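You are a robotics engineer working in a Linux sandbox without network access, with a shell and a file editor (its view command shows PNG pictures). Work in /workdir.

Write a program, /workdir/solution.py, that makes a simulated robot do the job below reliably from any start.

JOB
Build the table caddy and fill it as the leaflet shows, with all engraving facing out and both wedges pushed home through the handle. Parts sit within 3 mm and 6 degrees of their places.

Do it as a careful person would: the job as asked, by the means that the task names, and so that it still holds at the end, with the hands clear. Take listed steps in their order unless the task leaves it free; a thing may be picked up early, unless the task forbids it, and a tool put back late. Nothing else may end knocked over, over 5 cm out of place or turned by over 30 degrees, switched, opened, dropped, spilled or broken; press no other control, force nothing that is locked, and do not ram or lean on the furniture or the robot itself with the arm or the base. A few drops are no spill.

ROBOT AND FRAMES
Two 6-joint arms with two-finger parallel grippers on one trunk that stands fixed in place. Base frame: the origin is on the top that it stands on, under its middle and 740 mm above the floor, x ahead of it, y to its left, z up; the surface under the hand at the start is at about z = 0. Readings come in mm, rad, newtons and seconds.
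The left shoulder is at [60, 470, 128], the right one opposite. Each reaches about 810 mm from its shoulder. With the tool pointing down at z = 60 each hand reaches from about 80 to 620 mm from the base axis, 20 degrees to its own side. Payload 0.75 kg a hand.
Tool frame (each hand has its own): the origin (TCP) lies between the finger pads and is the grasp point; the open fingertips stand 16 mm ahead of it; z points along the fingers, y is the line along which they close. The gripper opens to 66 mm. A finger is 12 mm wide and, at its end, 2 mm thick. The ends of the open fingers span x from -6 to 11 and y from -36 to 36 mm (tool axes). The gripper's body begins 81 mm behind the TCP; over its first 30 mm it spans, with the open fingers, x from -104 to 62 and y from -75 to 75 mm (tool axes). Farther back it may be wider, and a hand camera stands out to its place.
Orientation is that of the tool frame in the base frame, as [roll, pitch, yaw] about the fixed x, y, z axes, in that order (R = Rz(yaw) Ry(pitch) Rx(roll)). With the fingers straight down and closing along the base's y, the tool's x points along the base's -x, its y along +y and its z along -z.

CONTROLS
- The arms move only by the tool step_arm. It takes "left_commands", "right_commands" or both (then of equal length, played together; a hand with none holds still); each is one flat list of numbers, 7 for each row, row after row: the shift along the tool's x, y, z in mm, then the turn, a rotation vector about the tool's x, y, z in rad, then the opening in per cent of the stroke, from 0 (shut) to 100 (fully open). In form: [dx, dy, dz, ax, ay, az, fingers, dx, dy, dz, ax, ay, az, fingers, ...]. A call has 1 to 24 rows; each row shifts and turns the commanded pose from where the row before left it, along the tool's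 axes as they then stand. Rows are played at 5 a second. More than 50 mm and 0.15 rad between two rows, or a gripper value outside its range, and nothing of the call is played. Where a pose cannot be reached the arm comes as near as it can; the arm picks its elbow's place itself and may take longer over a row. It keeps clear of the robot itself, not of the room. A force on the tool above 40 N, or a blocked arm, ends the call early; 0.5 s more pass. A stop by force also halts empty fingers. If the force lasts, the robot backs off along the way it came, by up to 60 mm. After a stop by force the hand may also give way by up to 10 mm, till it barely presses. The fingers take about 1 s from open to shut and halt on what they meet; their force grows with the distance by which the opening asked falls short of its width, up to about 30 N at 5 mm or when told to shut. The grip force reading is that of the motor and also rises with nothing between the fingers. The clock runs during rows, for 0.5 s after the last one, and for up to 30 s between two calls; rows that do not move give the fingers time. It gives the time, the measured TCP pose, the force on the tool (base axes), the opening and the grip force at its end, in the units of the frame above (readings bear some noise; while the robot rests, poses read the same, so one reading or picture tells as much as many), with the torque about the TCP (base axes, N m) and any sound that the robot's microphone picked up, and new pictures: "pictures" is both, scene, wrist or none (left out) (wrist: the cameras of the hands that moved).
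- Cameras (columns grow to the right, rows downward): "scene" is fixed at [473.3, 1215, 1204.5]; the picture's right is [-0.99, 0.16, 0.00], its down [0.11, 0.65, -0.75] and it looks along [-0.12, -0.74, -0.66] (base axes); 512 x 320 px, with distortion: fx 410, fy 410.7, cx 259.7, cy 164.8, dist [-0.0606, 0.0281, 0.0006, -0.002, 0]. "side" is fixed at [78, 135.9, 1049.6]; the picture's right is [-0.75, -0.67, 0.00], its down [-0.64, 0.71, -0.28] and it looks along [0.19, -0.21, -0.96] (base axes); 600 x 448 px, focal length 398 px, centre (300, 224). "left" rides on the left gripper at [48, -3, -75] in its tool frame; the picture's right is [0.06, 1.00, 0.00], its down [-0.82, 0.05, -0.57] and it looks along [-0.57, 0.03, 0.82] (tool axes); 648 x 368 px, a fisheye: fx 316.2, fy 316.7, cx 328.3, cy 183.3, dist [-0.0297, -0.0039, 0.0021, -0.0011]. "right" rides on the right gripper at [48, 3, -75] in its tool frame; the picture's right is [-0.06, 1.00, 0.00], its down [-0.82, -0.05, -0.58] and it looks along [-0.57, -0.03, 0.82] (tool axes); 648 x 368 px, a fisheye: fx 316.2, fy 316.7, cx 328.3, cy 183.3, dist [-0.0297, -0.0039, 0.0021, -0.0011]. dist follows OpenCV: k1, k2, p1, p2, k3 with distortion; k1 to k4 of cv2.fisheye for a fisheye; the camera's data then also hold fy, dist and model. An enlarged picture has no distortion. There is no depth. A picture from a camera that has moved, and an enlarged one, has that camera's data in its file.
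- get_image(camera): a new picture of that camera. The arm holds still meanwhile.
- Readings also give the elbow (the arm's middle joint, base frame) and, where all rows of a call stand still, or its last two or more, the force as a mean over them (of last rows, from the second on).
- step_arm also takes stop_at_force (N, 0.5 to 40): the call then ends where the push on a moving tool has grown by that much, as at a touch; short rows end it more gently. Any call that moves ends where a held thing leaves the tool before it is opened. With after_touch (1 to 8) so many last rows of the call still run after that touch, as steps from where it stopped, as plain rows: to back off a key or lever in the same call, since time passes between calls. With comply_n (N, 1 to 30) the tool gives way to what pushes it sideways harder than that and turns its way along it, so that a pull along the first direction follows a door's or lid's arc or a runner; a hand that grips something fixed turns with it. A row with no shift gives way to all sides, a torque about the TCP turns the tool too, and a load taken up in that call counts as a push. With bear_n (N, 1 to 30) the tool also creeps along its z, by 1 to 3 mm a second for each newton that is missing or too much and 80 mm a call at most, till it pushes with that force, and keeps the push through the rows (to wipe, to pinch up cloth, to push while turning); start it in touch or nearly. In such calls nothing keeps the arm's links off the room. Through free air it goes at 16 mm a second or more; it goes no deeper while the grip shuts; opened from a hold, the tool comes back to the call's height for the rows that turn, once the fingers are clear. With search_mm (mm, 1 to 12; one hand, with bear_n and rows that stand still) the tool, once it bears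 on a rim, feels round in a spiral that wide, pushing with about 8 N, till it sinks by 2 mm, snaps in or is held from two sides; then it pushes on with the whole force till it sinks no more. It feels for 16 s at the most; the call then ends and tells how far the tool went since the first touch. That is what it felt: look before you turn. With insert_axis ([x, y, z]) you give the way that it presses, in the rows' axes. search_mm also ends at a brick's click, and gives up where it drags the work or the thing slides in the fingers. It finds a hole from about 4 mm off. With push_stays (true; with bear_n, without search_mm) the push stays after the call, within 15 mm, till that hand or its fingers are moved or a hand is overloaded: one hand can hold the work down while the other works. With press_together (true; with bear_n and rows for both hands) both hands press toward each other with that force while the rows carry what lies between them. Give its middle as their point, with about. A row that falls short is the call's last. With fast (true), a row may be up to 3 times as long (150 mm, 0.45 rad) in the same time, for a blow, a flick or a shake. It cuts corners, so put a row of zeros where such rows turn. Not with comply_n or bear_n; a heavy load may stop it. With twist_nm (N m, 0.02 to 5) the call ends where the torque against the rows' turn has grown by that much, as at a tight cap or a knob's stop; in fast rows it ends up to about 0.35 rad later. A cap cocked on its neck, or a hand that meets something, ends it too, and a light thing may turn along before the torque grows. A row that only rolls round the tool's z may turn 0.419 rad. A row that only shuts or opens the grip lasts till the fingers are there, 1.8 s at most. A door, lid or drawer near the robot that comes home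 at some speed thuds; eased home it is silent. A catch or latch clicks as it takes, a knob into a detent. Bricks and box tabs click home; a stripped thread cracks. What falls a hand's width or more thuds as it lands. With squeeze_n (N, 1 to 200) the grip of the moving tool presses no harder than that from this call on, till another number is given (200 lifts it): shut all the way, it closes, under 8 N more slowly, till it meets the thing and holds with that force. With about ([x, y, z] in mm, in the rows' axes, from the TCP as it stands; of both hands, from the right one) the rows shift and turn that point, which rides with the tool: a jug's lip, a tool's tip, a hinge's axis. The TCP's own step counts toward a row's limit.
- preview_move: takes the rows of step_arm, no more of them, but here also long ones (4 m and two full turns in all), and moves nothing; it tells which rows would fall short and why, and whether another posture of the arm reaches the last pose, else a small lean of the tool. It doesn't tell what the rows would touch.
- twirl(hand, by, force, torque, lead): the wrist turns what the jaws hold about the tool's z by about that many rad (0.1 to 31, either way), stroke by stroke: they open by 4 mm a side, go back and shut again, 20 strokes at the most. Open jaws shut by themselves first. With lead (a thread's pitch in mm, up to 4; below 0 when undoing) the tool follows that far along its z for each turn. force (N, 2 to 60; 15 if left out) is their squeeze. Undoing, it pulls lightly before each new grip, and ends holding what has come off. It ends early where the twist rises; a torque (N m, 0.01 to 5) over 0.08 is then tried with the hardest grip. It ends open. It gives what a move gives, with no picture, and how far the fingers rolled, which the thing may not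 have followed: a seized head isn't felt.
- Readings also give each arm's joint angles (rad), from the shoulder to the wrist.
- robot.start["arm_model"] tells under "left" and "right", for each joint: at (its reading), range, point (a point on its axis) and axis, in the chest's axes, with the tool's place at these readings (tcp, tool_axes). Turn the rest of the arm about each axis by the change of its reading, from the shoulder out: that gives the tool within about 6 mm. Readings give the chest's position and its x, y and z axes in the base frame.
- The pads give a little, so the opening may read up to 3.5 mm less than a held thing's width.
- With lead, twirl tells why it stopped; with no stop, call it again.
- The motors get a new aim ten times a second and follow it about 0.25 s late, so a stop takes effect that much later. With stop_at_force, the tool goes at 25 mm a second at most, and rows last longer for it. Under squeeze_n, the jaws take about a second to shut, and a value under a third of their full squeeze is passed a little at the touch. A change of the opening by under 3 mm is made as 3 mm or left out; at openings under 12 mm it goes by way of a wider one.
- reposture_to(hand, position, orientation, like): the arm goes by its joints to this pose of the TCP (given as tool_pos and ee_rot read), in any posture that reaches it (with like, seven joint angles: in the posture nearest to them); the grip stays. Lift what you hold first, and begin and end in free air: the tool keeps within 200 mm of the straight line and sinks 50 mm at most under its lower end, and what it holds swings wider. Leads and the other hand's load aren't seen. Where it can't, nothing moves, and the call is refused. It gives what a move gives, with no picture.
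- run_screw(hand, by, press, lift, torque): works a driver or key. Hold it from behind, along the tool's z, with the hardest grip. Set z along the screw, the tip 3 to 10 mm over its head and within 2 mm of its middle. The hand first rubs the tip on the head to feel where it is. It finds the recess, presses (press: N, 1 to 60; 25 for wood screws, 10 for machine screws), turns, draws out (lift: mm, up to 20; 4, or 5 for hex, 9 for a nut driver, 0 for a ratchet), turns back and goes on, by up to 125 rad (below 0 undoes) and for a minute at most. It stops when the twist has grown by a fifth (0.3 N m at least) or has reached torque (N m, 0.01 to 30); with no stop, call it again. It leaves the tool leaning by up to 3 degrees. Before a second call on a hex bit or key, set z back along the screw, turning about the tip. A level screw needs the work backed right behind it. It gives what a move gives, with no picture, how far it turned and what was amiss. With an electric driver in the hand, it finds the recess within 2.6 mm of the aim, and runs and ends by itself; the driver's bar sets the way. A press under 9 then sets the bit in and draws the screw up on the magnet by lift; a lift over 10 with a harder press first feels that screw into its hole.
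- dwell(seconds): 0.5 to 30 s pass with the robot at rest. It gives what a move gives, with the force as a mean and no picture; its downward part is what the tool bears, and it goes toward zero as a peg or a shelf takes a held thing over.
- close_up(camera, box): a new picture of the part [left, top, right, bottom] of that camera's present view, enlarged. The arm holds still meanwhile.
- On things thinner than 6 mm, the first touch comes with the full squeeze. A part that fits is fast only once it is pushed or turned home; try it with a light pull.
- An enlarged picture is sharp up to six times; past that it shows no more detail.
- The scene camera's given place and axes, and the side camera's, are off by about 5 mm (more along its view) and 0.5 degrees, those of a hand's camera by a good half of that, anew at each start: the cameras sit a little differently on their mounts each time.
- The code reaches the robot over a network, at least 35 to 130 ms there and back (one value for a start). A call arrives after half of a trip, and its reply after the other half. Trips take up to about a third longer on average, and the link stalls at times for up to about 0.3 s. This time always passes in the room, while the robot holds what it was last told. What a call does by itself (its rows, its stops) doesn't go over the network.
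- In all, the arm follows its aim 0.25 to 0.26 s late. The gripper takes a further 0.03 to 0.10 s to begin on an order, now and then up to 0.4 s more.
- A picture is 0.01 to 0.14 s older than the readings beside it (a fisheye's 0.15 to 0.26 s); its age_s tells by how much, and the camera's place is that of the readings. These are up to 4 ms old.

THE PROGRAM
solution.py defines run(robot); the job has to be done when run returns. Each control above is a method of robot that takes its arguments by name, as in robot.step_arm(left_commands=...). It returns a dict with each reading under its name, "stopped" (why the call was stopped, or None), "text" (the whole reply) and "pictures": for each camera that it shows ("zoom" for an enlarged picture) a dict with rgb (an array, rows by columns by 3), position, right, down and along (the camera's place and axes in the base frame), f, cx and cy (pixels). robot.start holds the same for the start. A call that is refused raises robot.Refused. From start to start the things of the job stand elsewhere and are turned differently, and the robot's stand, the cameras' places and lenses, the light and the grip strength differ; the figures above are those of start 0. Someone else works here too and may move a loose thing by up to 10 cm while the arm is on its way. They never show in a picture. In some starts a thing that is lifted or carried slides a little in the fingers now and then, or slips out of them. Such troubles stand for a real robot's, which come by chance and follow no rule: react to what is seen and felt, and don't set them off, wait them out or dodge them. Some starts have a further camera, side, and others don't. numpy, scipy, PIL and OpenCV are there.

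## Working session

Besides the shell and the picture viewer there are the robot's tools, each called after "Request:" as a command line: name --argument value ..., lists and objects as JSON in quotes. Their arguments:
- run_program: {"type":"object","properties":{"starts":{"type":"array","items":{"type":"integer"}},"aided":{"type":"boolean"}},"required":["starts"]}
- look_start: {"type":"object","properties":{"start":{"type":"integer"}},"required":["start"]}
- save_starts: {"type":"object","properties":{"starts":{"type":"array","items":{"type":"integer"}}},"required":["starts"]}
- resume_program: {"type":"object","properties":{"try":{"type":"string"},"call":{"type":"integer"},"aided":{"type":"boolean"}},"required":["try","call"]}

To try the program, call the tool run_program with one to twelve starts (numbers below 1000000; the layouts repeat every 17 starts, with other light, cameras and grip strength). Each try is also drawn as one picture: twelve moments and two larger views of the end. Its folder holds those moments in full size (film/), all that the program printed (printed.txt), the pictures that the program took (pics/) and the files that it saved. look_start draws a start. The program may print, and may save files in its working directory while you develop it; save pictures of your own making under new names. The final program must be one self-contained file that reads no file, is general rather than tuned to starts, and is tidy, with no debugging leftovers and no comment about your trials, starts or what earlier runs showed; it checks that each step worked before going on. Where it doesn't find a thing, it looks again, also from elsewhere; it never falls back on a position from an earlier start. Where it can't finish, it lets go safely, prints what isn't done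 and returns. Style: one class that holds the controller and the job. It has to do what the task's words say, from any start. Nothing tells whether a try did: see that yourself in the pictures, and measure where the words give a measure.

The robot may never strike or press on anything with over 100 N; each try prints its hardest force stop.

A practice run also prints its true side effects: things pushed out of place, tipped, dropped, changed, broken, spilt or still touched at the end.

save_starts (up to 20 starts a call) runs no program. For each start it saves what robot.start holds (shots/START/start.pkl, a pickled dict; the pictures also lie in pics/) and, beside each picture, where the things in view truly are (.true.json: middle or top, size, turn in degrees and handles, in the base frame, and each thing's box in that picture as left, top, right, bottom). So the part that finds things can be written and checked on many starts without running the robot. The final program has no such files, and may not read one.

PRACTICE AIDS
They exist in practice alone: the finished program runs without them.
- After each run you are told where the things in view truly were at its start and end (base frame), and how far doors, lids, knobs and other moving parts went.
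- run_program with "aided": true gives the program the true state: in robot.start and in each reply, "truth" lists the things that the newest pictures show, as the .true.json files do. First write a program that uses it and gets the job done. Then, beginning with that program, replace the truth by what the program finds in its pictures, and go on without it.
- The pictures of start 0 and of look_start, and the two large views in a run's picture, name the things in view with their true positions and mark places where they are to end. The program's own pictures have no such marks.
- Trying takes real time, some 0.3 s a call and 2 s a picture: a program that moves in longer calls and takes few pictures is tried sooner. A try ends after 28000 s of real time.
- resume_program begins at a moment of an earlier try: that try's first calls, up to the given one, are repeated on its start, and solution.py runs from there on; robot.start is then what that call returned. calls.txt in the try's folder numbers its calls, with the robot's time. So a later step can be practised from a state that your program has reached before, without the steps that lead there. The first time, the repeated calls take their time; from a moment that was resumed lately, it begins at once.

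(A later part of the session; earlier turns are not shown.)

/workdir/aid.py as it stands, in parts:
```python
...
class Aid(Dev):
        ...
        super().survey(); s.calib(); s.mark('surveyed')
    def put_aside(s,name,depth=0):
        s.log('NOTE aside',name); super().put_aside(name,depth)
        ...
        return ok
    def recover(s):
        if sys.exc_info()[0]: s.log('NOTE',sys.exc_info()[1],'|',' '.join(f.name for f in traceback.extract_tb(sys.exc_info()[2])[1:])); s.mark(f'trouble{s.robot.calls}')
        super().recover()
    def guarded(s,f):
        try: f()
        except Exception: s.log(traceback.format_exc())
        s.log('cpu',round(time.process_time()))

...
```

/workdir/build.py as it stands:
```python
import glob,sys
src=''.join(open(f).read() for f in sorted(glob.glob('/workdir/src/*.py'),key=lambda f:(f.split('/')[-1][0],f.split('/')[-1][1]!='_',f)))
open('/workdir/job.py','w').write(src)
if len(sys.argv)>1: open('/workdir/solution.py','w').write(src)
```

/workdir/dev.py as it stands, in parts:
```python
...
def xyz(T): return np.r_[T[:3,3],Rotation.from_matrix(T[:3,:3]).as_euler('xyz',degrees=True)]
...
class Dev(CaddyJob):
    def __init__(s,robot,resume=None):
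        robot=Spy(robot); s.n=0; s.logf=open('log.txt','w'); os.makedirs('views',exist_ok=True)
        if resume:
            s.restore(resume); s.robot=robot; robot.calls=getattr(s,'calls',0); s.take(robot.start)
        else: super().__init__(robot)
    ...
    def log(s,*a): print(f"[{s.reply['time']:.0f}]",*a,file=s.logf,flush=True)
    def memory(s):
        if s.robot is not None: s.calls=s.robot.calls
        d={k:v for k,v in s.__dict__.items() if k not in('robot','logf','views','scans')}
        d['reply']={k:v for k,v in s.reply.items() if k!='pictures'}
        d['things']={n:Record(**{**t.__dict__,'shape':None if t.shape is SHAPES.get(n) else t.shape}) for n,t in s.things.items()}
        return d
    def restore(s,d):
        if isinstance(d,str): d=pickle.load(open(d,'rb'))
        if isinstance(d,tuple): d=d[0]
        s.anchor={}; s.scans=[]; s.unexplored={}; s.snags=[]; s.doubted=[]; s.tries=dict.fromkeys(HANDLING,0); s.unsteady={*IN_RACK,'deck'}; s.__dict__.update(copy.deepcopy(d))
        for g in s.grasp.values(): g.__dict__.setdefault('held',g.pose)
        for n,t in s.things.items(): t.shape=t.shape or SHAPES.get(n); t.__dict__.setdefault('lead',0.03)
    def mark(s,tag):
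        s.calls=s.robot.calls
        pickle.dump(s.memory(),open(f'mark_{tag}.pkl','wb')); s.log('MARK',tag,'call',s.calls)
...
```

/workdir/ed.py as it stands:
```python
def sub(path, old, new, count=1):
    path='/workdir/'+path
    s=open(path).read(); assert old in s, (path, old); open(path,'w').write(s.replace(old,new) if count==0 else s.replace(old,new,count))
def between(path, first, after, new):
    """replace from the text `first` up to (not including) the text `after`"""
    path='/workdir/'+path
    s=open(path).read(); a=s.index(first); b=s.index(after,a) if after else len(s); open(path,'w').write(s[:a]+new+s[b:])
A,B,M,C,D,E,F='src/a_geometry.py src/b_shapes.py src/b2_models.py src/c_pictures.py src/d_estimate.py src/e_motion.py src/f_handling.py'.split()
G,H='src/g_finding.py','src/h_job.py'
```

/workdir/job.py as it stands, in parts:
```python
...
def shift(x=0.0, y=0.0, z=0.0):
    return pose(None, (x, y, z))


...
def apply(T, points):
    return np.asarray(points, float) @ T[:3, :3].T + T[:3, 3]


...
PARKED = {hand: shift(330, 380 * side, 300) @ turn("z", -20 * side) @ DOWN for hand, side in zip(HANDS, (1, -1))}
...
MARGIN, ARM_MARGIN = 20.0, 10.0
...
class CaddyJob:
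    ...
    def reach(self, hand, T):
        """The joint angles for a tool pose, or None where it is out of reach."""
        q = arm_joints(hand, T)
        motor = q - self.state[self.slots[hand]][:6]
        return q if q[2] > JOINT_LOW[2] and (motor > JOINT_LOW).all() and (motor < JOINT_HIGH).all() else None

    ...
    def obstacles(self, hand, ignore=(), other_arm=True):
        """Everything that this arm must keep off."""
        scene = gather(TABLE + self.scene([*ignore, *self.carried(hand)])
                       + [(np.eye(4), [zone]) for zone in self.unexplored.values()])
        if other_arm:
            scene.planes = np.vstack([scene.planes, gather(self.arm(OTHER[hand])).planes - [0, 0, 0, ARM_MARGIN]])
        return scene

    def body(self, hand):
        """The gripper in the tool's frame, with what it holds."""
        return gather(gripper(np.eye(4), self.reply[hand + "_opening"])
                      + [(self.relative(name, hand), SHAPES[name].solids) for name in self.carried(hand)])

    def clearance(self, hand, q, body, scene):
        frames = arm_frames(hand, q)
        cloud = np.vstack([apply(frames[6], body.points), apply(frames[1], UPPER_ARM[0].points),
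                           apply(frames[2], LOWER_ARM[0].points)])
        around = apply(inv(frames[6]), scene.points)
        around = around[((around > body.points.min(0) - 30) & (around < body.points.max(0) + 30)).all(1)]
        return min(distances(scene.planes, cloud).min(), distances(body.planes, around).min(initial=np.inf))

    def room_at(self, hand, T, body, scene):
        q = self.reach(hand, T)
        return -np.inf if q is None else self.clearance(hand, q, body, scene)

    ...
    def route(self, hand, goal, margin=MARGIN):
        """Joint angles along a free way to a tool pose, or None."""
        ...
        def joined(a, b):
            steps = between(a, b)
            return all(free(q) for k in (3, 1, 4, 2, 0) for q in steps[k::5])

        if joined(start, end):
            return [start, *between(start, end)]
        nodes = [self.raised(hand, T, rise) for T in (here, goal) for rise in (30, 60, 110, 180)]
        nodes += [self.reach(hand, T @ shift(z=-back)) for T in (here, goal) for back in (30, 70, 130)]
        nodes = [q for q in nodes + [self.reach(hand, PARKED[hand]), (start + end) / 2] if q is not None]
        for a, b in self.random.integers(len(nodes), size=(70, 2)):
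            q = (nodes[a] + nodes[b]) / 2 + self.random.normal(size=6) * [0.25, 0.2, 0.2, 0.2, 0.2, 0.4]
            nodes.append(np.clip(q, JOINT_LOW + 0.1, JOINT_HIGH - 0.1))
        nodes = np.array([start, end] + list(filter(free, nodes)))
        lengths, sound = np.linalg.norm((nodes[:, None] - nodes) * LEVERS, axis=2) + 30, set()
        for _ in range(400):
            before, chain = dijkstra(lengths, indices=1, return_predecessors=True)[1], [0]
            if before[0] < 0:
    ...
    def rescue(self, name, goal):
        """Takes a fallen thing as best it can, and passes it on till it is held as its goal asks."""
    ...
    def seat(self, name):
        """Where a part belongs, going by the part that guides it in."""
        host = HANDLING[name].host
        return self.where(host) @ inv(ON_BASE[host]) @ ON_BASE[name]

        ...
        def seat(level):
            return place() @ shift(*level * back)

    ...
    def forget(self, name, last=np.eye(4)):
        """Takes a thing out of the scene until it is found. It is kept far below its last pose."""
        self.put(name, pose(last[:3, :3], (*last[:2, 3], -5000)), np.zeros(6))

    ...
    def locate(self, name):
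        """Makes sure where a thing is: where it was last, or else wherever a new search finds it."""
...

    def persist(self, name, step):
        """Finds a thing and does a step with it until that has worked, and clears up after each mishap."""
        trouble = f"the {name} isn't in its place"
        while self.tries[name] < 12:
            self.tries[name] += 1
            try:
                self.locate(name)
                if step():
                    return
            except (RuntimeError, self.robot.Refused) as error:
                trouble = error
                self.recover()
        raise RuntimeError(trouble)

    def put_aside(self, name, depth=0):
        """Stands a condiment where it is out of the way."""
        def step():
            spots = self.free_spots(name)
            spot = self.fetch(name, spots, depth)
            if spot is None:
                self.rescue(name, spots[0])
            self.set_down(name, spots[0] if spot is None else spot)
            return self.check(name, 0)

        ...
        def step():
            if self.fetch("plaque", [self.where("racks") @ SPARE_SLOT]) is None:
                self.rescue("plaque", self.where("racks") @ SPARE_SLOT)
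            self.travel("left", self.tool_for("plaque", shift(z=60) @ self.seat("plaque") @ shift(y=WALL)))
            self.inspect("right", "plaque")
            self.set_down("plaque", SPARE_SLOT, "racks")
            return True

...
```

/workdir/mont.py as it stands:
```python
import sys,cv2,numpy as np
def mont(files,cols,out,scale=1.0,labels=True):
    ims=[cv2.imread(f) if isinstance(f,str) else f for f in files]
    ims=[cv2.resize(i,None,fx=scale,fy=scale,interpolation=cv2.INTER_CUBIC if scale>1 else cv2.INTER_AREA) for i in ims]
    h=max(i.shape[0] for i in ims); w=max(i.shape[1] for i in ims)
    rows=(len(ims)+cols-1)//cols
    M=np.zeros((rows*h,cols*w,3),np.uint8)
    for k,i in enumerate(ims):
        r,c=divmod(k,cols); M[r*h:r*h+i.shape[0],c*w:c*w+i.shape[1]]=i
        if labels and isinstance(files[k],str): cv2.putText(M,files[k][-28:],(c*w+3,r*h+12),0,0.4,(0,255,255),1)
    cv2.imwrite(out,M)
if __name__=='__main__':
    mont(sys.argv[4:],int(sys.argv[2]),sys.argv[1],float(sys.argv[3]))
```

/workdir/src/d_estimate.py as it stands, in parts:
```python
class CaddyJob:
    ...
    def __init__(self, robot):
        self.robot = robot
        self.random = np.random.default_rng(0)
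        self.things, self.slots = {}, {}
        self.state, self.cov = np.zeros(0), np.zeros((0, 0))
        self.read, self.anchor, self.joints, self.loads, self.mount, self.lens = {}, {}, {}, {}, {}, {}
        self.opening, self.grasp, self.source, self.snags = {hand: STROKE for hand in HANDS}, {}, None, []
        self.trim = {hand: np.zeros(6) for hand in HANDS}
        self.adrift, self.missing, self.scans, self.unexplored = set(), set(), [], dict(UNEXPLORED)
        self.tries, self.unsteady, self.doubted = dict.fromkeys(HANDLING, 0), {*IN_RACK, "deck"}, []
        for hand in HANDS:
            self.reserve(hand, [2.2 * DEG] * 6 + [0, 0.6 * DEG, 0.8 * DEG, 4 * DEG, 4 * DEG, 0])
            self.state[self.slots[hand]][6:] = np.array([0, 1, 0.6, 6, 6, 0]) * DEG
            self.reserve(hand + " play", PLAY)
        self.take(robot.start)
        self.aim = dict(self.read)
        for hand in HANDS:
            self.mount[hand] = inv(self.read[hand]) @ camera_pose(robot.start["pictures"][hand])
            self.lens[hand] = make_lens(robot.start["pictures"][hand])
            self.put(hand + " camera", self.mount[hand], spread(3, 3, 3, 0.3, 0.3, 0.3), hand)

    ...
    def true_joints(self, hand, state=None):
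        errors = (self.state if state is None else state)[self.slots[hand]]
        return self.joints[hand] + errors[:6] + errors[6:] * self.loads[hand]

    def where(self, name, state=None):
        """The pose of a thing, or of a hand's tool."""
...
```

```bash
cd /workdir; grep -v " fit \|   run\|miss" runs/049_start79/log.txt | cut -c1-230; cat pv.py
```

```text
[552] resumed /workdir/runs/047_start79/mark_trouble264.pkl first end wall
[556] watch left [-22, 18, 285, 0] True got -22 19 278
[556] ORIENT first end wall 85 0.83 diff 0.147 kept
[556] CHECK first end wall 30 True [381.6  58.4  25.6] n [ 0.19 -0.   -0.98]
[560] watch left [-70, 18, 285, 0] True got -72 16 302
[560] CHECK base 0 True [227.3  14.3   5.3] n [-0. -0.  1.]
[560] GRASP none left first end wall 0 0.0s
[560] GRASP none left first end wall 36 0.0s
[560] GRASP none left first end wall 36 0.0s
[560] GRASP left first end wall 5.7 w 5.6 at [-20.  30.   0.] skew [0. 0. 0.] q [-57.  29.  82.  -6.  60.  34.] z [ 0.01 -0.17 -0.99] 0.1s
[560] GRASP left first end wall 4.9 w 5.6 at [-20.  30.   0.] skew [0. 0. 0.] q [ -56.   28.   84.   -6.   60. -145.] z [ 0.01 -0.17 -0.99] 0.0s
[560] GRASP left first end wall 5.7 w 5.6 at [-20.  30.   0.] skew [0. 0. 0.] q [-57.  29.  82.  -6.  60.  34.] z [ 0.01 -0.17 -0.99] 0.0s
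[560] GRASP none left first end wall 1 0.0s
[560] GRASP none left first end wall 1 0.0s
[560] GRASP none left first end wall 1 0.0s
[560] GRASP none left first end wall 1 0.0s
[560] GRASP left first end wall 5.7 w 5.6 at [20. 30.  0.] skew [0. 0. 0.] q [-57.  29.  82.  -6.  60.  34.] z [ 0.01 -0.17 -0.99] 0.0s
[560] GRASP left first end wall 4.9 w 5.6 at [20. 30.  0.] skew [0. 0. 0.] q [ -56.   28.   84.   -6.   60. -145.] z [ 0.01 -0.17 -0.99] 0.0s
[560] GRASP none right first end wall 744 0.3s
[560] GRASP none left first end wall 1062 0.9s
[560] approach left first end wall [373.  57.  27.] z [ 0.26  0.01 -0.97] y [-0.21  0.98 -0.04]
[583]    bore left [  8.6   3.2 -28.5] F [2.9, -4.1, 2.8] tip [307.  119.9   3. ]
[586] DRAG first end wall True [382.  58.  26.] -> [308. 120.  26.] 1.8s
[586] NOTE no room to take the first end wall | step rescue rescue
[586] MARK trouble278 call 278
[586] realign left 23.1 False
[593] watch left [-25, 18, 285, 0] True got -24 19 273
[593] ORIENT first end wall 89 0.05 diff 0.053 kept
[593] CHECK first end wall 30 False [308.2 120.3  25.7] n [ 0.19 -0.   -0.98]
[596] watch left [0, 18, 285, 0] True got -2 18 276
[596] ORIENT first end wall 90 0.48 diff 0.48 kept
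[596] CHECK first end wall 55 False [308.2 120.3  25.7] n [ 0.19 -0.   -0.98]
[603] watch left [-90, 32, 350, 0] True got -91 32 343
[603] scan 91 (array([308.25, 120.26]), 'left', -35)
[608] watch left [-20, 32, 350, 0] True got -20 32 343
[608] scan 92 (array([308.25, 120.26]), 'left', 35)
[618] watch right [32, 32, 350, 0] True got 33 32 339
[618] scan 93 (array([308.25, 120.26]), 'right', -35)
[624] watch right [102, 32, 350, 0] True got 103 32 339
[624] scan 94 (array([308.25, 120.26]), 'right', 35)
[624] FALLEN first end wall 0.6 [372.  73.  23.] n [ 0.21 -0.   -0.98] x [ 0.95 -0.23  0.21] 4 3.2s
[636] watch left [-17, 18, 285, 0] True got -19 18 277
[636] ORIENT first end wall 95 0.71 diff 0.067 kept
[636] CHECK first end wall 35 True [371.6  73.3  23.9] n [ 0.17 -0.   -0.98]
[640] watch left [-52, 18, 285, 0] True got -53 16 281
[640] ORIENT first end wall 96 0.67 diff 0.093 kept
[640] CHECK first end wall 0 True [371.6  73.3  24.2] n [ 0.17  0.   -0.99]
[644] watch left [-87, 18, 285, 0] True got -89 18 269
[644] ORIENT first end wall 97 0.91 diff 0.067 kept
[644] CHECK first end wall -35 True [371.6  73.4  24.3] n [ 0.17  0.   -0.99]
[648] realign left 0.3 False
[648] watch left [-70, 18, 285, 0] True got -72 16 300
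[648] CHECK base 0 True [227.4  14.6   5.3] n [-0. -0.  1.]
[648] GRASP none left first end wall 0 0.0s
[648] GRASP none left first end wall 36 0.0s
[648] GRASP none left first end wall 36 0.0s
[648] GRASP left first end wall 4.8 w 5.6 at [-20.  30.   0.] skew [0. 0. 0.] q [-57.  29.  82.  -6.  60.  34.] z [ 0.01 -0.17 -0.99] 0.0s
[648] GRASP left first end wall 4.3 w 5.6 at [-20.  30.   0.] skew [0. 0. 0.] q [ -56.   28.   84.   -6.   60. -145.] z [ 0.01 -0.17 -0.99] 0.0s
[648] GRASP left first end wall 4.8 w 5.6 at [-20.  30.   0.] skew [0. 0. 0.] q [-57.  29.  82.  -6.  60.  34.] z [ 0.01 -0.17 -0.99] 0.0s
[648] GRASP none left first end wall 1 0.0s
[648] GRASP none left first end wall 1 0.0s
[648] GRASP none left first end wall 1 0.0s
[648] GRASP none left first end wall 1 0.0s
[648] GRASP left first end wall 4.8 w 5.6 at [20. 30.  0.] skew [0. 0. 0.] q [-57.  29.  82.  -6.  60.  34.] z [ 0.01 -0.17 -0.99] 0.0s
[648] GRASP left first end wall 4.3 w 5.6 at [20. 30.  0.] skew [0. 0. 0.] q [ -56.   28.   84.   -6.   60. -145.] z [ 0.01 -0.17 -0.99] 0.0s
[648] GRASP none right first end wall 744 0.2s
[648] GRASP left first end wall 3.2 w 50.0 at [-52.  25.  -2.] skew [0. 0. 0.] q [-54.  35.  77.  -5.  78. 140.] z [-0.17  0.08 -0.98] 0.6s
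[648] approach left first end wall [321.  84.  18.] z [-0.17  0.08 -0.98] y [-0.22 -0.97 -0.04]
[668] SEIZED left first end wall opening 48.8
[669] MARK held_first_end_wall call 314
[669] MEET first end wall 43 [43. 31.  0.] [ 327.   43.  240. -148.  -48.  -67.] 0.9s
[669] NOTE no free way for the left arm | step rescue rescue hand_over travel
[669] MARK trouble314 call 314
[672] realign left 1.8 False
[673] NOTE FAILED no free way for the left arm
[676] realign left 0.9 False
[695] realign left 1.8 False
[704] cpu 28
# pv.py cols scale RUN:n RUN:jn ... -> v/a.png   (RUN as 038_2)
import sys,pickle,cv2
from mont import mont
ims=[]
for a in sys.argv[3:]:
    r,ns=a.split(':'); r,s=r.split('_'); r=f'runs/{r}_start{s}/views'
    for n in ns.split(','):
        if n[0]=='j': ims.append(cv2.imread(f'{r}/{int(n[1:]):03d}.jpg')); continue
        d,pic,h=pickle.load(open(f'{r}/{int(n):03d}.pkl','rb')); im=pic['rgb'][...,::-1].copy(); cv2.putText(im,f's{s} {n} {h}',(3,14),0,0.5,(0,255,255),1); ims.append(im)
mont(ims,int(sys.argv[1]),'v/a.png',float(sys.argv[2]))
```

View /workdir/runs/049_start79/film.png

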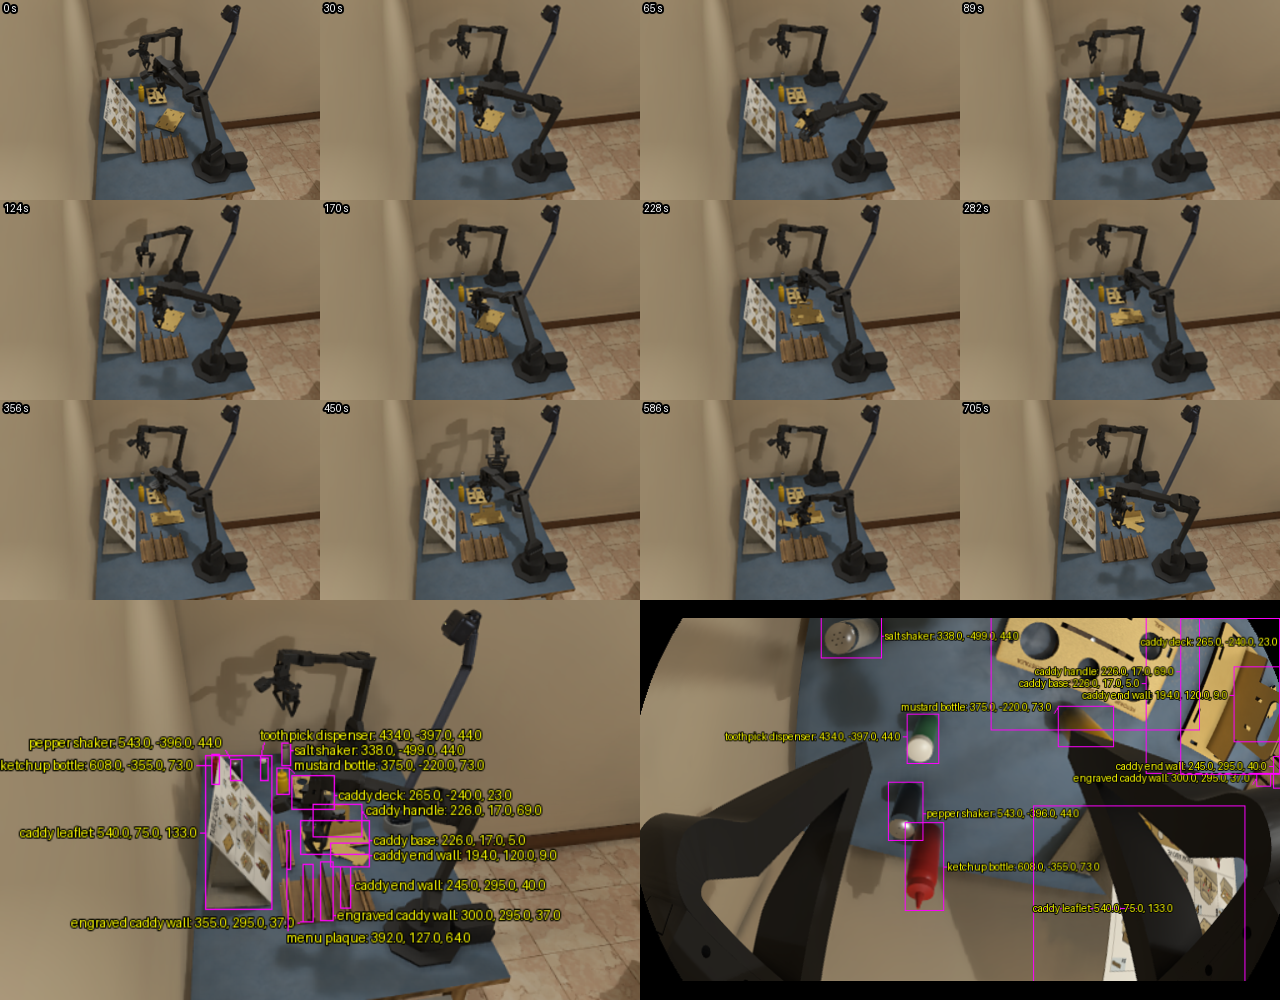

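```bash
cd /workdir && python3 - <<'EOF'
from ed import *
between(H,'    def persist(','    def put_aside','''    def persist(self, name, step):
        """Finds a thing and does a step with it until that has worked, and clears up after each mishap."""
        trouble = None
        while self.tries[name] < 12:
            self.tries[name] += 1
            try:
                if trouble:
                    self.recover()
                self.locate(name)
                if step():
                    return
            except self.troubles as error:
                trouble = error
        raise RuntimeError(trouble or f"the {name} isn't in its place")

''')
sub(H,'except (RuntimeError, self.robot.Refused) as','except self.troubles as',0)
sub(D,'''        self.robot = robot
''','''        self.robot, self.troubles = robot, (RuntimeError, ValueError, robot.Refused)
''')
sub(E,'''        nodes = [q for q in nodes + [self.reach''','''        nodes += [self.reach(hand, shift(*step) @ here) for step in 35 * self.random.normal(size=(24, 3))
                  if margin < MARGIN]
        nodes = [q for q in nodes + [self.reach''')
sub('dev.py',"s.restore(resume); s.robot=robot;","s.restore(resume); s.robot=robot; s.troubles=(RuntimeError,ValueError,robot.Refused);")
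sub('dev.py',"not in('robot','logf','views','scans')","not in('robot','logf','views','scans','troubles')")
between('aid.py','    def recover(s):','    def guarded','''    def persist(s,name,step):
        def logged(f):
            def g(*a):
                try: return f(*a)
                except Exception as e:
                    if not getattr(e,'noted',0):
                        e.noted=1; s.log('NOTE',e,'|',type(e).__name__,' '.join(f.name for f in traceback.extract_tb(e.__traceback__)[1:])); s.mark(f'trouble{s.robot.calls}')
                        if not isinstance(e,RuntimeError): s.log(traceback.format_exc())
                    raise
            return g
        if not hasattr(type(s),'wrapped'):
            type(s).wrapped=1
            for m in ('locate','recover'): setattr(type(s),m,logged(getattr(type(s),m)))
        super().persist(name,logged(step))
''')
EOF
python3 build.py; cat > /tmp/t.py <<'EOF'
import sys; sys.path.insert(0,'/workdir')
from aid import *
j=Aid.__new__(Aid); j.restore('/workdir/runs/049_start79/mark_trouble314.pkl'); j.robot=None; j.logf=sys.stdout
print(j.clearance('left',j.true_joints('left'),j.body('left'),j.obstacles('left')))
for m in (20,10,10,10,10,6.7,6.7):
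    t=time.process_time(); p=j.route('left',PARKED['left'],m); print(m,p is not None and len(p),time.process_time()-t)
EOF
python3 /tmp/t.py
```

```text
-0.6718445
20 False 0.9354729629999998
10 False 1.052446771
10 False 1.0723339289999996
10 False 1.0629981819999994
10 False 1.0799161149999996
6.7 False 1.0472213199999993
6.7 False 1.0191095780000001
```

```bash
cd /workdir && cat > /tmp/t.py <<'EOF'
import sys; sys.path.insert(0,'/workdir')
from aid import *
j=Aid.__new__(Aid); j.restore('/workdir/runs/049_start79/mark_trouble314.pkl'); j.robot=None; j.logf=sys.stdout
b,s=j.body('left'),j.obstacles('left'); H=j.where('left')
print(j.room_at('left',PARKED['left'],b,s), xyz(j.where('first end wall')),xyz(j.where('plaque')))
for d in ([0,0,1],[0,0,-1],[1,0,0],[-1,0,0],[0,1,0],[0,-1,0],[0,-.7,.7]):
    print(d,[round(float(j.room_at('left',shift(*np.array(d)*k)@H,b,s)),1) for k in (0,5,10,20,30,50,80,120)])
EOF
python3 /tmp/t.py
```

```text
131.41315 [ 373.38  101.15   46.52 -176.34   -7.7   -12.78] [394.08 109.26  10.12  88.72  -1.13 -90.56]
[0, 0, 1] [-0.5, -1.2, -2.0, -2.8, -1.1, -2.5, 3.3, 37.7]
[0, 0, -1] [-0.5, -1.3, -2.1, -2.7, -9.5, -17.7, -47.7, -50.0]
[1, 0, 0] [-0.5, -1.0, -1.8, -2.5, -2.7, -16.5, -44.6, -57.7]
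[-1, 0, 0] [-0.5, -1.2, -1.9, -2.8, -9.7, -9.3, -9.2, -9.0]
[0, 1, 0] [-0.5, -1.1, -1.7, -1.8, -1.8, -2.3, -2.6, -2.5]
[0, -1, 0] [-0.5, -0.6, -0.7, -1.1, -3.8, -2.7, -1.4, -inf]
[0, -0.7, 0.7] [-0.5, -2.5, -1.8, -2.5, -1.1, 6.4, 15.4, -inf]
```

```bash
cd /workdir && python3 - <<'EOF'
from ed import *
sub(E,'''        nodes += [self.reach(hand, shift(*step) @ here) for step in 35 * self.random.normal(size=(24, 3))
                  if margin < MARGIN]
''','')
EOF
python3 build.py
```

```text
(no output)
```

Request:
resume_program --try "047_start79" --call 264 --aided true

```text
start 79: the program ran to its end; ended at 951 s after 181 calls; force stops 0; side effects: none; picture: runs/050_start79/film.png
truly, at the start (base frame, mm): caddy base middle [209.0, 40.0, 5.0], turned -124.0 degrees; caddy end wall middle [190.0, 295.0, 40.0], turned -90.0 degrees; engraved caddy wall middle [300.0, 295.0, 37.0], turned -90.0 degrees; caddy end wall middle [245.0, 295.0, 40.0], turned -90.0 degrees; engraved caddy wall middle [355.0, 295.0, 37.0], turned -90.0 degrees; caddy handle middle [410.0, 295.0, 75.0], turned -90.0 degrees; ketchup bottle middle [608.0, -355.0, 73.0], turned 85.0 degrees; mustard bottle middle [375.0, -220.0, 73.0], turned -105.0 degrees; salt shaker middle [338.0, -499.0, 44.0], turned -125.0 degrees; pepper shaker middle [543.0, -396.0, 44.0], turned 22.0 degrees; toothpick dispenser middle [434.0, -397.0, 44.0], turned 73.0 degrees; caddy deck middle [265.0, -240.0, 23.0], turned -90.0 degrees; caddy wedge middle [395.0, 13.0, 24.0], turned -90.0 degrees; caddy wedge middle [395.0, -52.0, 24.0], turned -90.0 degrees; menu plaque middle [395.0, 100.0, 64.0], turned -90.0 degrees; caddy leaflet middle [540.0, 75.0, 133.0], turned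 -94.0 degrees
truly, at the end (base frame, mm): caddy base middle [224.0, 19.0, 5.0], turned -176.0 degrees; caddy end wall middle [319.0, 25.0, 34.0], turned -86.0 degrees; engraved caddy wall middle [300.0, 295.0, 37.0], turned -90.0 degrees; caddy end wall middle [245.0, 295.0, 40.0], turned -90.0 degrees; engraved caddy wall middle [355.0, 295.0, 37.0], turned -90.0 degrees; caddy handle middle [223.0, 19.0, 69.0], turned 4.0 degrees; ketchup bottle middle [608.0, -355.0, 73.0], turned 85.0 degrees; mustard bottle middle [375.0, -220.0, 73.0], turned -105.0 degrees; salt shaker middle [338.0, -499.0, 44.0], turned -125.0 degrees; pepper shaker middle [543.0, -396.0, 44.0], turned 22.0 degrees; toothpick dispenser middle [434.0, -397.0, 44.0], turned 73.0 degrees; caddy deck middle [265.0, -240.0, 23.0], turned -90.0 degrees; caddy wedge middle [395.0, 9.0, 24.0], turned -90.0 degrees; caddy wedge middle [395.0, -52.0, 24.0], turned -90.0 degrees; menu plaque middle [395.0, 247.0, 36.0], turned -90.0 degrees; caddy leaflet middle [540.0, 75.0, 133.0], turned -94.0 degrees
```

Request:
resume_program --try "047_start71" --call 342 --aided true

```text
start 71: the program ran to its end; ended at 937 s after 115 calls; force stops 0; side effects: none; picture: runs/051_start71/film.png
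truly, at the start (base frame, mm): caddy base middle [194.0, -79.0, 5.0], turned -29.0 degrees; caddy end wall middle [190.0, 195.0, 40.0], turned -90.0 degrees; engraved caddy wall middle [300.0, 195.0, 37.0], turned -90.0 degrees; caddy end wall middle [245.0, 195.0, 40.0], turned -90.0 degrees; engraved caddy wall middle [355.0, 195.0, 37.0], turned -90.0 degrees; caddy handle middle [410.0, 195.0, 75.0], turned -90.0 degrees; ketchup bottle middle [201.0, -594.0, 73.0], turned -132.0 degrees; mustard bottle middle [383.0, -552.0, 73.0], turned 131.0 degrees; salt shaker middle [566.0, -514.0, 44.0], turned 27.0 degrees; pepper shaker middle [414.0, -239.0, 44.0], turned 66.0 degrees; toothpick dispenser middle [531.0, -310.0, 44.0], turned -9.0 degrees; caddy deck middle [265.0, -340.0, 23.0], turned -90.0 degrees; caddy wedge middle [395.0, -87.0, 24.0], turned -90.0 degrees; caddy wedge middle [395.0, -152.0, 24.0], turned -90.0 degrees; menu plaque middle [395.0, 0.0, 64.0], turned -90.0 degrees; size block middle [250.0, 830.0, 71.0], turned -82.0 degrees
truly, at the end (base frame, mm): caddy base middle [213.0, 9.0, 5.0], turned -3.0 degrees; caddy end wall middle [354.0, 24.0, 8.0], turned -96.0 degrees; engraved caddy wall middle [300.0, 195.0, 37.0], turned -90.0 degrees; caddy end wall middle [245.0, 195.0, 40.0], turned -90.0 degrees; engraved caddy wall middle [355.0, 195.0, 37.0], turned -90.0 degrees; caddy handle middle [213.0, 9.0, 69.0], turned -3.0 degrees; ketchup bottle middle [201.0, -594.0, 73.0], turned -132.0 degrees; mustard bottle middle [383.0, -552.0, 73.0], turned 131.0 degrees; salt shaker middle [566.0, -514.0, 44.0], turned 27.0 degrees; pepper shaker middle [414.0, -239.0, 44.0], turned 66.0 degrees; toothpick dispenser middle [531.0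, -310.0, 44.0], turned -9.0 degrees; caddy deck middle [265.0, -340.0, 23.0], turned -90.0 degrees; caddy wedge middle [395.0, -87.0, 24.0], turned -90.0 degrees; caddy wedge middle [395.0, -152.0, 24.0], turned -90.0 degrees; menu plaque middle [395.0, 0.0, 64.0], turned -90.0 degrees
failed no room to take the first end wall
```

```bash
cd /workdir; for r in runs/05[01]_*; do echo == $r; grep -v " fit \|   run\|miss \|GRASP\|watch\|ORIENT" $r/log.txt | cut -c1-200; done
```

```text
== runs/050_start79
[552] resumed /workdir/runs/047_start79/mark_trouble264.pkl first end wall
[556] CHECK first end wall 30 True [381.6  58.4  25.6] n [ 0.19 -0.   -0.98]
[560] CHECK base 0 True [227.3  14.3   5.3] n [-0. -0.  1.]
[560] approach left first end wall [373.  57.  27.] z [ 0.26  0.01 -0.97] y [-0.21  0.98 -0.04]
[583]    bore left [  7.5   4.  -28.2] F [3.4, -5.2, 1.7] tip [305.5 120.3   3.1]
[586] DRAG first end wall True [382.  58.  26.] -> [308. 120.  26.] 2.1s
[586] NOTE no room to take the first end wall | RuntimeError step rescue rescue
[586] MARK trouble278 call 278
[587] realign left 22.0 False
[593] CHECK first end wall 30 False [308.2 120.2  25.7] n [ 0.19 -0.   -0.98]
[596] CHECK first end wall 55 False [308.2 120.2  25.7] n [ 0.19 -0.   -0.98]
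[603] scan 91 (array([308.2 , 120.15]), 'left', -35)
[609] scan 92 (array([308.2 , 120.15]), 'left', 35)
[618] scan 93 (array([308.2 , 120.15]), 'right', -35)
[623] scan 94 (array([308.2 , 120.15]), 'right', 35)
[623] FALLEN first end wall 0.11 [293. 228.  62.] n [-0.16 -0.02  0.99] x [-0.   -1.   -0.03] 4 3.0s
[634] CHECK first end wall 35 False [293.1 227.6  61.9] n [-0.16 -0.02  0.99]
[638] CHECK first end wall 0 False [293.1 227.6  61.9] n [-0.16 -0.02  0.99]
[641] CHECK first end wall -35 False [293.1 227.6  61.9] n [-0.16 -0.02  0.99]
[650] scan 98 (array([319.35, 115.23]), 'right', -10.996774390455421)
[653] scan 99 (array([309.33, 109.47]), 'right', 13.36672649447528)
[653] FALLEN first end wall 0.45 [370.  84.  23.] n [-0.15  0.01  0.99] x [0.99 0.   0.15] 6 4.2s
[666] CHECK first end wall 35 True [371.  86.  24.] n [-0.17  0.    0.98]
[670] CHECK first end wall 0 True [371.1  86.   24.1] n [-0.17 -0.    0.99]
[674] CHECK first end wall -35 True [371.1  86.1  24.1] n [-0.17 -0.    0.99]
[678] realign left 1.8 False
[678] CHECK base 0 True [227.3  14.7   5.3] n [-0. -0.  1.]
[678] approach left first end wall [371.  85.  24.] z [ 0.17  0.   -0.98] y [-0.  1.  0.]
[695] SEIZED left first end wall opening 48.8
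[696] MARK held_first_end_wall call 325
[696] MEET first end wall 48 [-43.  26.   0.] [317. -25. 241. -49.  47. 109.] 1.1s
[696] NOTE no free way for the left arm | RuntimeError step rescue rescue hand_over travel
[696] MARK trouble325 call 325
[699] realign left 3.2 False
[700] NOTE no free way for the left arm | RuntimeError recover put_back travel
[700] MARK trouble327 call 327
[702] realign left 1.6 False
[721] realign left 0.5 False
[731] scan 106 (array([189.21, 111.62]), 'left', -35)
[736] scan 107 (array([189.21, 111.62]), 'left', 35)
[747] scan 108 (array([189.21, 111.62]), 'right', -35)
[752] scan 109 (array([189.21, 111.62]), 'right', 35)
[752] FALLEN first end wall 0.8 [188. 112.   9.] n [-0.06  0.1   0.99] x [-0.1  -0.99  0.09] 4 2.4s
[764] CHECK first end wall 35 True [187.5 111.1   9. ] n [-0.01  0.11  0.99]
[767] CHECK first end wall 0 True [187.4 111.1   9.3] n [-0.01  0.11  0.99]
[770] CHECK first end wall -35 True [187.4 111.2   9.4] n [-0.01  0.11  0.99]
[773] CHECK base 0 True [227.1  14.4   5.3] n [-0. -0.  1.]
[773] approach left first end wall [188. 111.  10.] z [ 0.01 -0.11 -0.99] y [-1.    0.09 -0.02]
[792] SEIZED left first end wall opening 48.8
[794] MARK held_first_end_wall call 370
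[794] MEET first end wall 48 [-43.  26.   0.] [297. -18. 256.  15.  62.  92.] 1.0s
[813] approach right first end wall [268. -38. 281.] z [-0.02  0.5  -0.87] y [-0.25 -0.84 -0.48]
[834] SEIZED right first end wall opening 4.4
[840] realign left 0.3 False
[845] MEET first end wall 3 [-20.  30.   0.] [294. -24. 254.  60.  10.  18.] 1.2s
[858] approach left first end wall [275. -16. 277.] z [ 0.17 -0.47 -0.86] y [-0.35  0.79 -0.5 ]
[875] SEIZED left first end wall opening 4.4
[881] realign right 0.1 False
[889] RESCUED first end wall
[923] ENTER first end wall 8 -6.5 True [-0.4  0.1 -3.3 -0.3  0.6  5.9] F [-0.7, 3.2, 2.1]
[929] SINK first end wall 0 True [ 0.   0.4 -0.2 -0.3  0.4 -0.3] F [-3.4, 5.9, 3.6] base [ 226.   16. -178.]
[940] first end wall vs place [-0.6 -0.5  0.2 -0.   0.2  0. ]
[940] HOME first end wall
[940] MARK first_end_wall call 442
[941] realign left 0.6 False
[951] cpu 59
== runs/051_start71
[673] resumed /workdir/runs/047_start71/mark_trouble342.pkl first end wall
[676] CHECK first end wall 30 True [361.8  30.9  15.3] n [-0.4   0.01  0.92]
[680] CHECK base 0 True [219.2   9.    5.3] n [-0.  0.  1.]
[680] approach left first end wall [375.  53.  16.] z [-0.29 -0.38 -0.88] y [-0.88 -0.25  0.4 ]
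[708] NOTE the fingers missed the first end wall | RuntimeError step rescue rescue pick pick seize seize close_on
[708] MARK trouble358 call 358
[709] realign left 0.3 False
[718] CHECK first end wall 30 False [361.3  30.8  15.2] n [-0.4   0.01  0.92]
[721] CHECK first end wall 55 False [361.3  37.8  12.3] n [-0.49  0.1   0.87]
[727] scan 112 (array([361.9 ,  30.87]), 'left', -35)
[732] scan 113 (array([361.9 ,  30.87]), 'left', 35)
[740] scan 114 (array([361.9 ,  30.87]), 'right', -35)
[745] scan 115 (array([361.9 ,  30.87]), 'right', 35)
[745] FALLEN first end wall 0.87 [359.  38.  11.] n [-0.13  0.1   0.99] x [-0.1  -0.99  0.09] 4 3.0s
[756] CHECK first end wall 35 True [359.   38.8  11.1] n [-0.06  0.1   0.99]
[760] CHECK first end wall 0 True [359.   38.8  11.1] n [-0.06  0.11  0.99]
[763] CHECK first end wall -35 True [359.1  38.9  11.2] n [-0.06  0.11  0.99]
[766] CHECK base 0 True [217.9   9.    5.3] n [-0.  0.  1.]
[772] approach right first end wall [363.  -6.  12.] z [ 0.1   0.62 -0.78] y [0.04 0.78 0.62]
[787] SEIZED right first end wall opening 10.8
[789] STOP stopped in row 5 (right hand): the held thing left the tool; the commanded pose is now the measured one ["right joints allow a turn about the tool's z of: [2.618, -3.316]", 'stopped in row 
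[789] NOTE the right arm was stopped: stopped in row 5 (right hand): the held thing left the tool; the commanded pose is now the measured one | RuntimeError step rescue rescue pick pick slide play pla
[789] MARK trouble392 call 392
[790] realign right 5.7 False
[795] realign right 0.2 False
[804] scan 122 (array([357.18,  21.13]), 'left', -35)
[809] scan 123 (array([357.18,  21.13]), 'left', 35)
[817] scan 124 (array([357.18,  21.13]), 'right', -35)
[822] scan 125 (array([357.18,  21.13]), 'right', 35)
[822] FALLEN first end wall 0.82 [358.  49.   9.] n [-0.19 -0.    0.98] x [-0.06 -1.   -0.01] 4 3.0s
[833] CHECK first end wall 35 True [358.   50.    8.7] n [-0.18  0.01  0.98]
[836] CHECK first end wall 0 True [358.   50.    8.7] n [-0.17  0.01  0.98]
[839] CHECK first end wall -35 True [358.   50.1   8.7] n [-0.17  0.01  0.99]
[843] realign left 2.9 False
[843] CHECK base 0 True [217.1   9.1   5.3] n [-0.  0.  1.]
[843] approach left first end wall [354.  58.  11.] z [ 0.18 -0.13 -0.98] y [-0.98 -0.08 -0.17]
[870]    bore left [-14.3  -4.3  -0. ] F [-6.7, 4.4, 4.3] tip [370.5  50.5  15.1]
[874] DRAG first end wall True [358.  50.   9.] -> [390.  50.   9.] 1.8s
[874] NOTE no room to take the first end wall | RuntimeError step rescue rescue
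[874] MARK trouble428 call 428
[874] realign left 1.6 False
[885] CHECK first end wall 30 False [390.   50.1   8.6] n [-0.17  0.01  0.99]
[888] CHECK first end wall 55 True [362.5  48.2   9. ] n [-0.18  0.03  0.98]
[893] CHECK base 0 True [216.9   9.2   5.3] n [-0.  0.  1.]
[893] approach left first end wall [359.  56.  10.] z [ 0.09 -0.05 -0.99] y [-0.12  0.99 -0.06]
[893] NOTE no free way for the left arm | RuntimeError step rescue rescue make_room drag drag approach approach travel
[893] MARK trouble438 call 438
[899] CHECK first end wall 30 True [362.4  48.3   8.8] n [-0.19  0.04  0.98]
[903] realign left 0.5 False
[903] CHECK base 0 True [216.9   9.3   5.3] n [-0.01  0.    1.  ]
[903] approach left first end wall [359.  56.  11.] z [ 0.21 -0.03 -0.98] y [-0.19  0.98 -0.07]
[926]    bore left [ 2.   6.  -3.2] F [-3.3, 8.1, 5.6] tip [355.2  29.1  12.5]
[929] DRAG first end wall True [362.  48.   9.] -> [357.  17.   9.] 1.7s
[929] NOTE no room to take the first end wall | RuntimeError step rescue rescue
[929] MARK trouble453 call 453
[929] NOTE FAILED no room to take the first end wall
[930] realign left 1.2 False
[937] cpu 38
```

```bash
cd /workdir && cat > t21.py <<'EOF'
from t14 import *
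cases=[('047_start71',342),('051_start71',428),('051_start71',438),('051_start71',453),('047_start79',264),('047_start74',872),('047_start76',6586)]
names=['first end wall']*5+['second wedge','plaque']
class U(T):
    def make_room(s,name): raise RuntimeError('NO GRASP')
    def hand_over(s,*a): raise RuntimeError('grasp ok')
for (r,c),name in zip(cases,names):
    for gone in ([],['plaque'],['plaque',*WEDGES]):
        if name in gone: continue
        j=U.__new__(U); j.restore(f'runs/{r}/mark_trouble{c}.pkl'); j.robot=None; import io; j.logf=io.StringIO()
        for g in gone: j.forget(g)
        try: j.rescue(name,j.seat(name))
        except RuntimeError as e: print(r,c,name,apply(j.where(name),SHAPES[name].middle).round(),gone,e,[l[6:110] for l in j.logf.getvalue().split('\n') if 'GRASP' in l and 'none' not in l][-1:] if 'ok' in str(e) else '')
EOF
python3 t21.py; python3 pv.py 3 0.66 051_71:j116,j117,j118,j126,j127,j128
```

```text
047_start71 342 first end wall [362.  31.  16.] [] NO GRASP 
047_start71 342 first end wall [225.  11. 219.] ['plaque'] grasp ok ['GRASP left first end wall 2.4 w 5.6 at [-44.  36.  -4.] skew [-45.   0.  -7.] q [-46.  52.  48. -13.  97']
047_start71 342 first end wall [225.  11. 219.] ['plaque', 'second wedge', 'first wedge'] grasp ok ['GRASP left first end wall 2.4 w 5.6 at [-44.  36.  -4.] skew [-45.   0.  -7.] q [-46.  52.  48. -13.  97']
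051_start71 428 first end wall [374.  64.  31.] [] grasp ok ['GRASP left first end wall 4.1 w 50.0 at [ 0. 25.  2.] skew [0. 0. 0.] q [-49.  29.  91. -11.  39.  53.] ']
051_start71 428 first end wall [ 377. -362.  277.] ['plaque'] grasp ok ['GRASP left first end wall 6.2 w 50.0 at [ 0. 25.  0.] skew [0. 0. 0.] q [-55.  38.  73.   9.  63.  34.] ']
051_start71 428 first end wall [ 377. -362.  277.] ['plaque', 'second wedge', 'first wedge'] grasp ok ['GRASP left first end wall 6.2 w 50.0 at [ 0. 25.  0.] skew [0. 0. 0.] q [-55.  38.  73.   9.  63.  34.] ']
051_start71 438 first end wall [363.  48.   9.] [] NO GRASP 
051_start71 438 first end wall [363.  48.   9.] ['plaque'] NO GRASP 
051_start71 438 first end wall [363.  48.   9.] ['plaque', 'second wedge', 'first wedge'] NO GRASP 
051_start71 453 first end wall [357.  17.   9.] [] NO GRASP 
051_start71 453 first end wall [357.  17.   9.] ['plaque'] NO GRASP 
051_start71 453 first end wall [357.  17.   9.] ['plaque', 'second wedge', 'first wedge'] NO GRASP 
047_start79 264 first end wall [382.  58.  26.] [] NO GRASP 
047_start79 264 first end wall [233.   8. 229.] ['plaque'] grasp ok ['GRASP left first end wall 8.0 w 50.0 at [52. 25. -0.] skew [0. 0. 0.] q [-53.  42.  60.   9.  71. 143.] ']
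047_start79 264 first end wall [233.   8. 229.] ['plaque', 'second wedge', 'first wedge'] grasp ok ['GRASP left first end wall 9.1 w 50.0 at [52. 25. -0.] skew [0. 0. 0.] q [-53.  42.  60.   9.  71. 143.] ']
047_start74 872 second wedge [351.  63.   2.] [] NO GRASP 
047_start74 872 second wedge [351.  63.   2.] ['plaque'] NO GRASP 
047_start76 6586 plaque [341.  38.   2.] [] NO GRASP 
```

View /workdir/v/a.png

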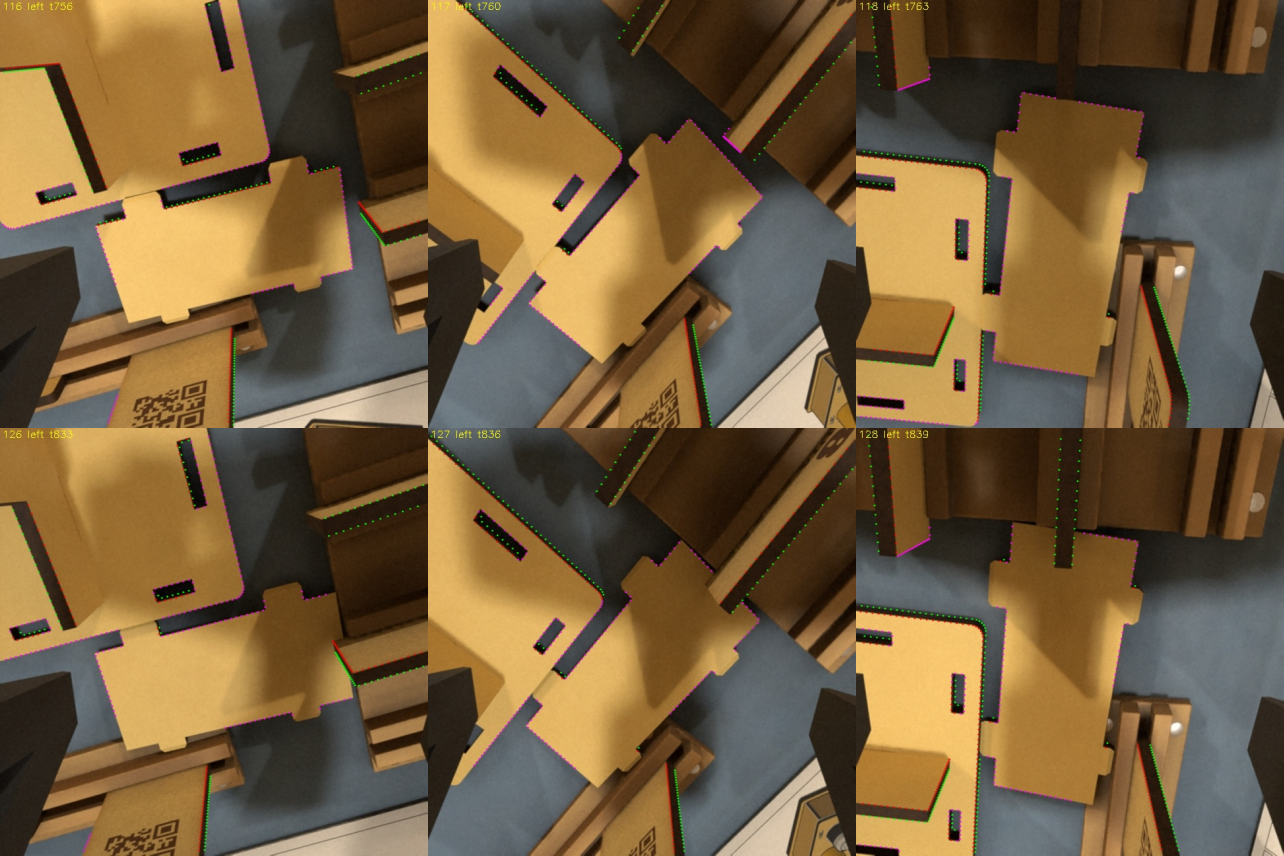

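```bash
cd /workdir && sed -n 1,114p src/b_shapes.py | grep -n "END_WALL\|LONG_WALL\|HANDLE\|WEDGE\|PLAQUE\|DECK" -A3 | head -70; grep -n "def gripper" -B22 -A14 src/a_geometry.py
```

```text
98:DECK = plate(BOARD, [slot(x, y, 6.1, 14.6) for x in (-96, 96) for y in (-35, 35)]
99-             + [slot(0, 0, 100.7, 6.25), slot(0, -47, 56.5, 6.7), hole(0, 37, 29)]
100-             + [hole(x, y, d) for x in (-66, 66) for y, d in ((-28, 36.3), (28.5, 44.3))])
101:HANDLE = plate(mirrored(tab(55, 24, 0, -8) + [(92.45, 0), (92.45, WALL), (49.9, WALL)] + arc(35.9, 109, 14, 0, 90)
102-                        + [(35.9, 125)]),
103-               [arc(24.5, 95.8, 11.5, -90, 90, 9) + arc(-24.5, 95.8, 11.5, 90, 270, 9)]
104-               + [slot(x, 61.6, 6.1, 13.6) for x in (-24, 24)],
--
106:LONG_WALL = plate(mirrored(tab(55, 24, 0, -8) + [(92.45, 0), (92.45, WALL)]), sharp=(-5.5, 999))
107:END_WALL = plate(mirrored(tab(35, 18, 0, -8) + [(58.9, 0), (58.9, WALL)] + tab(35, 14, WALL, 6)),
108-                 sharp=(-5.5, 53.5))
109:PLAQUE = plate(mirrored([(27.5, 0)] + arc(22.5, 107, 5, 0, 90)), sharp=(2.5, 999))
110-SHEET = plate(slot(0, 0, 420, 282), thick=1.0)
111-ON_LEAFLET = shift(-48.2, 0, 132.5) @ turn("z", -90) @ turn("x", 70)
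112:WEDGE = plate([(-16, 0), (20, 0), (20, 11.5), (0, 13), (0, 32), (-16, 32)], boxes=[(-16, 0, 0, 32), (0, 20, 0, 13)])
113-
114-
211-    lean = (np.arctan2(np.hypot(x, y), z) - crook
212-            - np.arctan2(FOREARM * np.sin(bend), upper + FOREARM * np.cos(bend)))
213-    M = (rot((0, 0, waist)) @ rot((0, lean + bend + crook, 0))).T @ T[:3, :3]
214-    return np.array([waist, lean, bend + crook, np.arctan2(M[1, 2], M[0, 2]),
215-                     np.arccos(np.clip(M[2, 2], -1, 1)), np.arctan2(M[2, 1], -M[2, 0])])
216-
217-
218-def joint_twists(frames):
219-    """The tool's twist about the base's origin for a turn of each joint."""
220-    axes = np.array([T[:3, k] for T, k in zip(frames, (2, 1, 1, 2, 1, 2))])
221-    return np.vstack([np.cross([T[:3, 3] for T in frames[:6]], axes).T, axes.T])
222-
223-
224-def joint_loads(frames, twists):
225-    """The moment of the arm's weight about each joint, in kg m."""
226-    masses = np.array([apply(frames[1], ELBOW / 2), apply(frames[2], (0, 0, FOREARM / 2)),
227-                       apply(frames[6], (-10, 0, -110))])
228-    rise = twists[2] + masses[:, 1:2] * twists[3] - masses[:, 0:1] * twists[4]
229-    carried = np.array([[1, 1, 0, 0, 0, 0], [1, 1, 1, 0, 0, 0], [1, 1, 1, 1, 1, 1]])
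230-    return -0.8 * (rise * carried).sum(0) / 1000
231-
232-
233:def gripper(tool, opening):
234-    """The (pose, solids) pairs of a gripper, the fingers first."""
235-    return [(tool @ np.diag([1.0, side, 1, 1]) @ shift(y=opening / 2), [FINGER]) for side in (1, -1)] + [(tool, PALM)]
236-
237-
238-@functools.lru_cache
239-def empty_gripper(opening):
240-    return gather(gripper(np.eye(4), opening))
241-
242-
243-def links(hand, q):
244-    frames = arm_frames(hand, q)
245-    return [(frames[1], UPPER_ARM), (frames[2], LOWER_ARM)]
246-
247-
```

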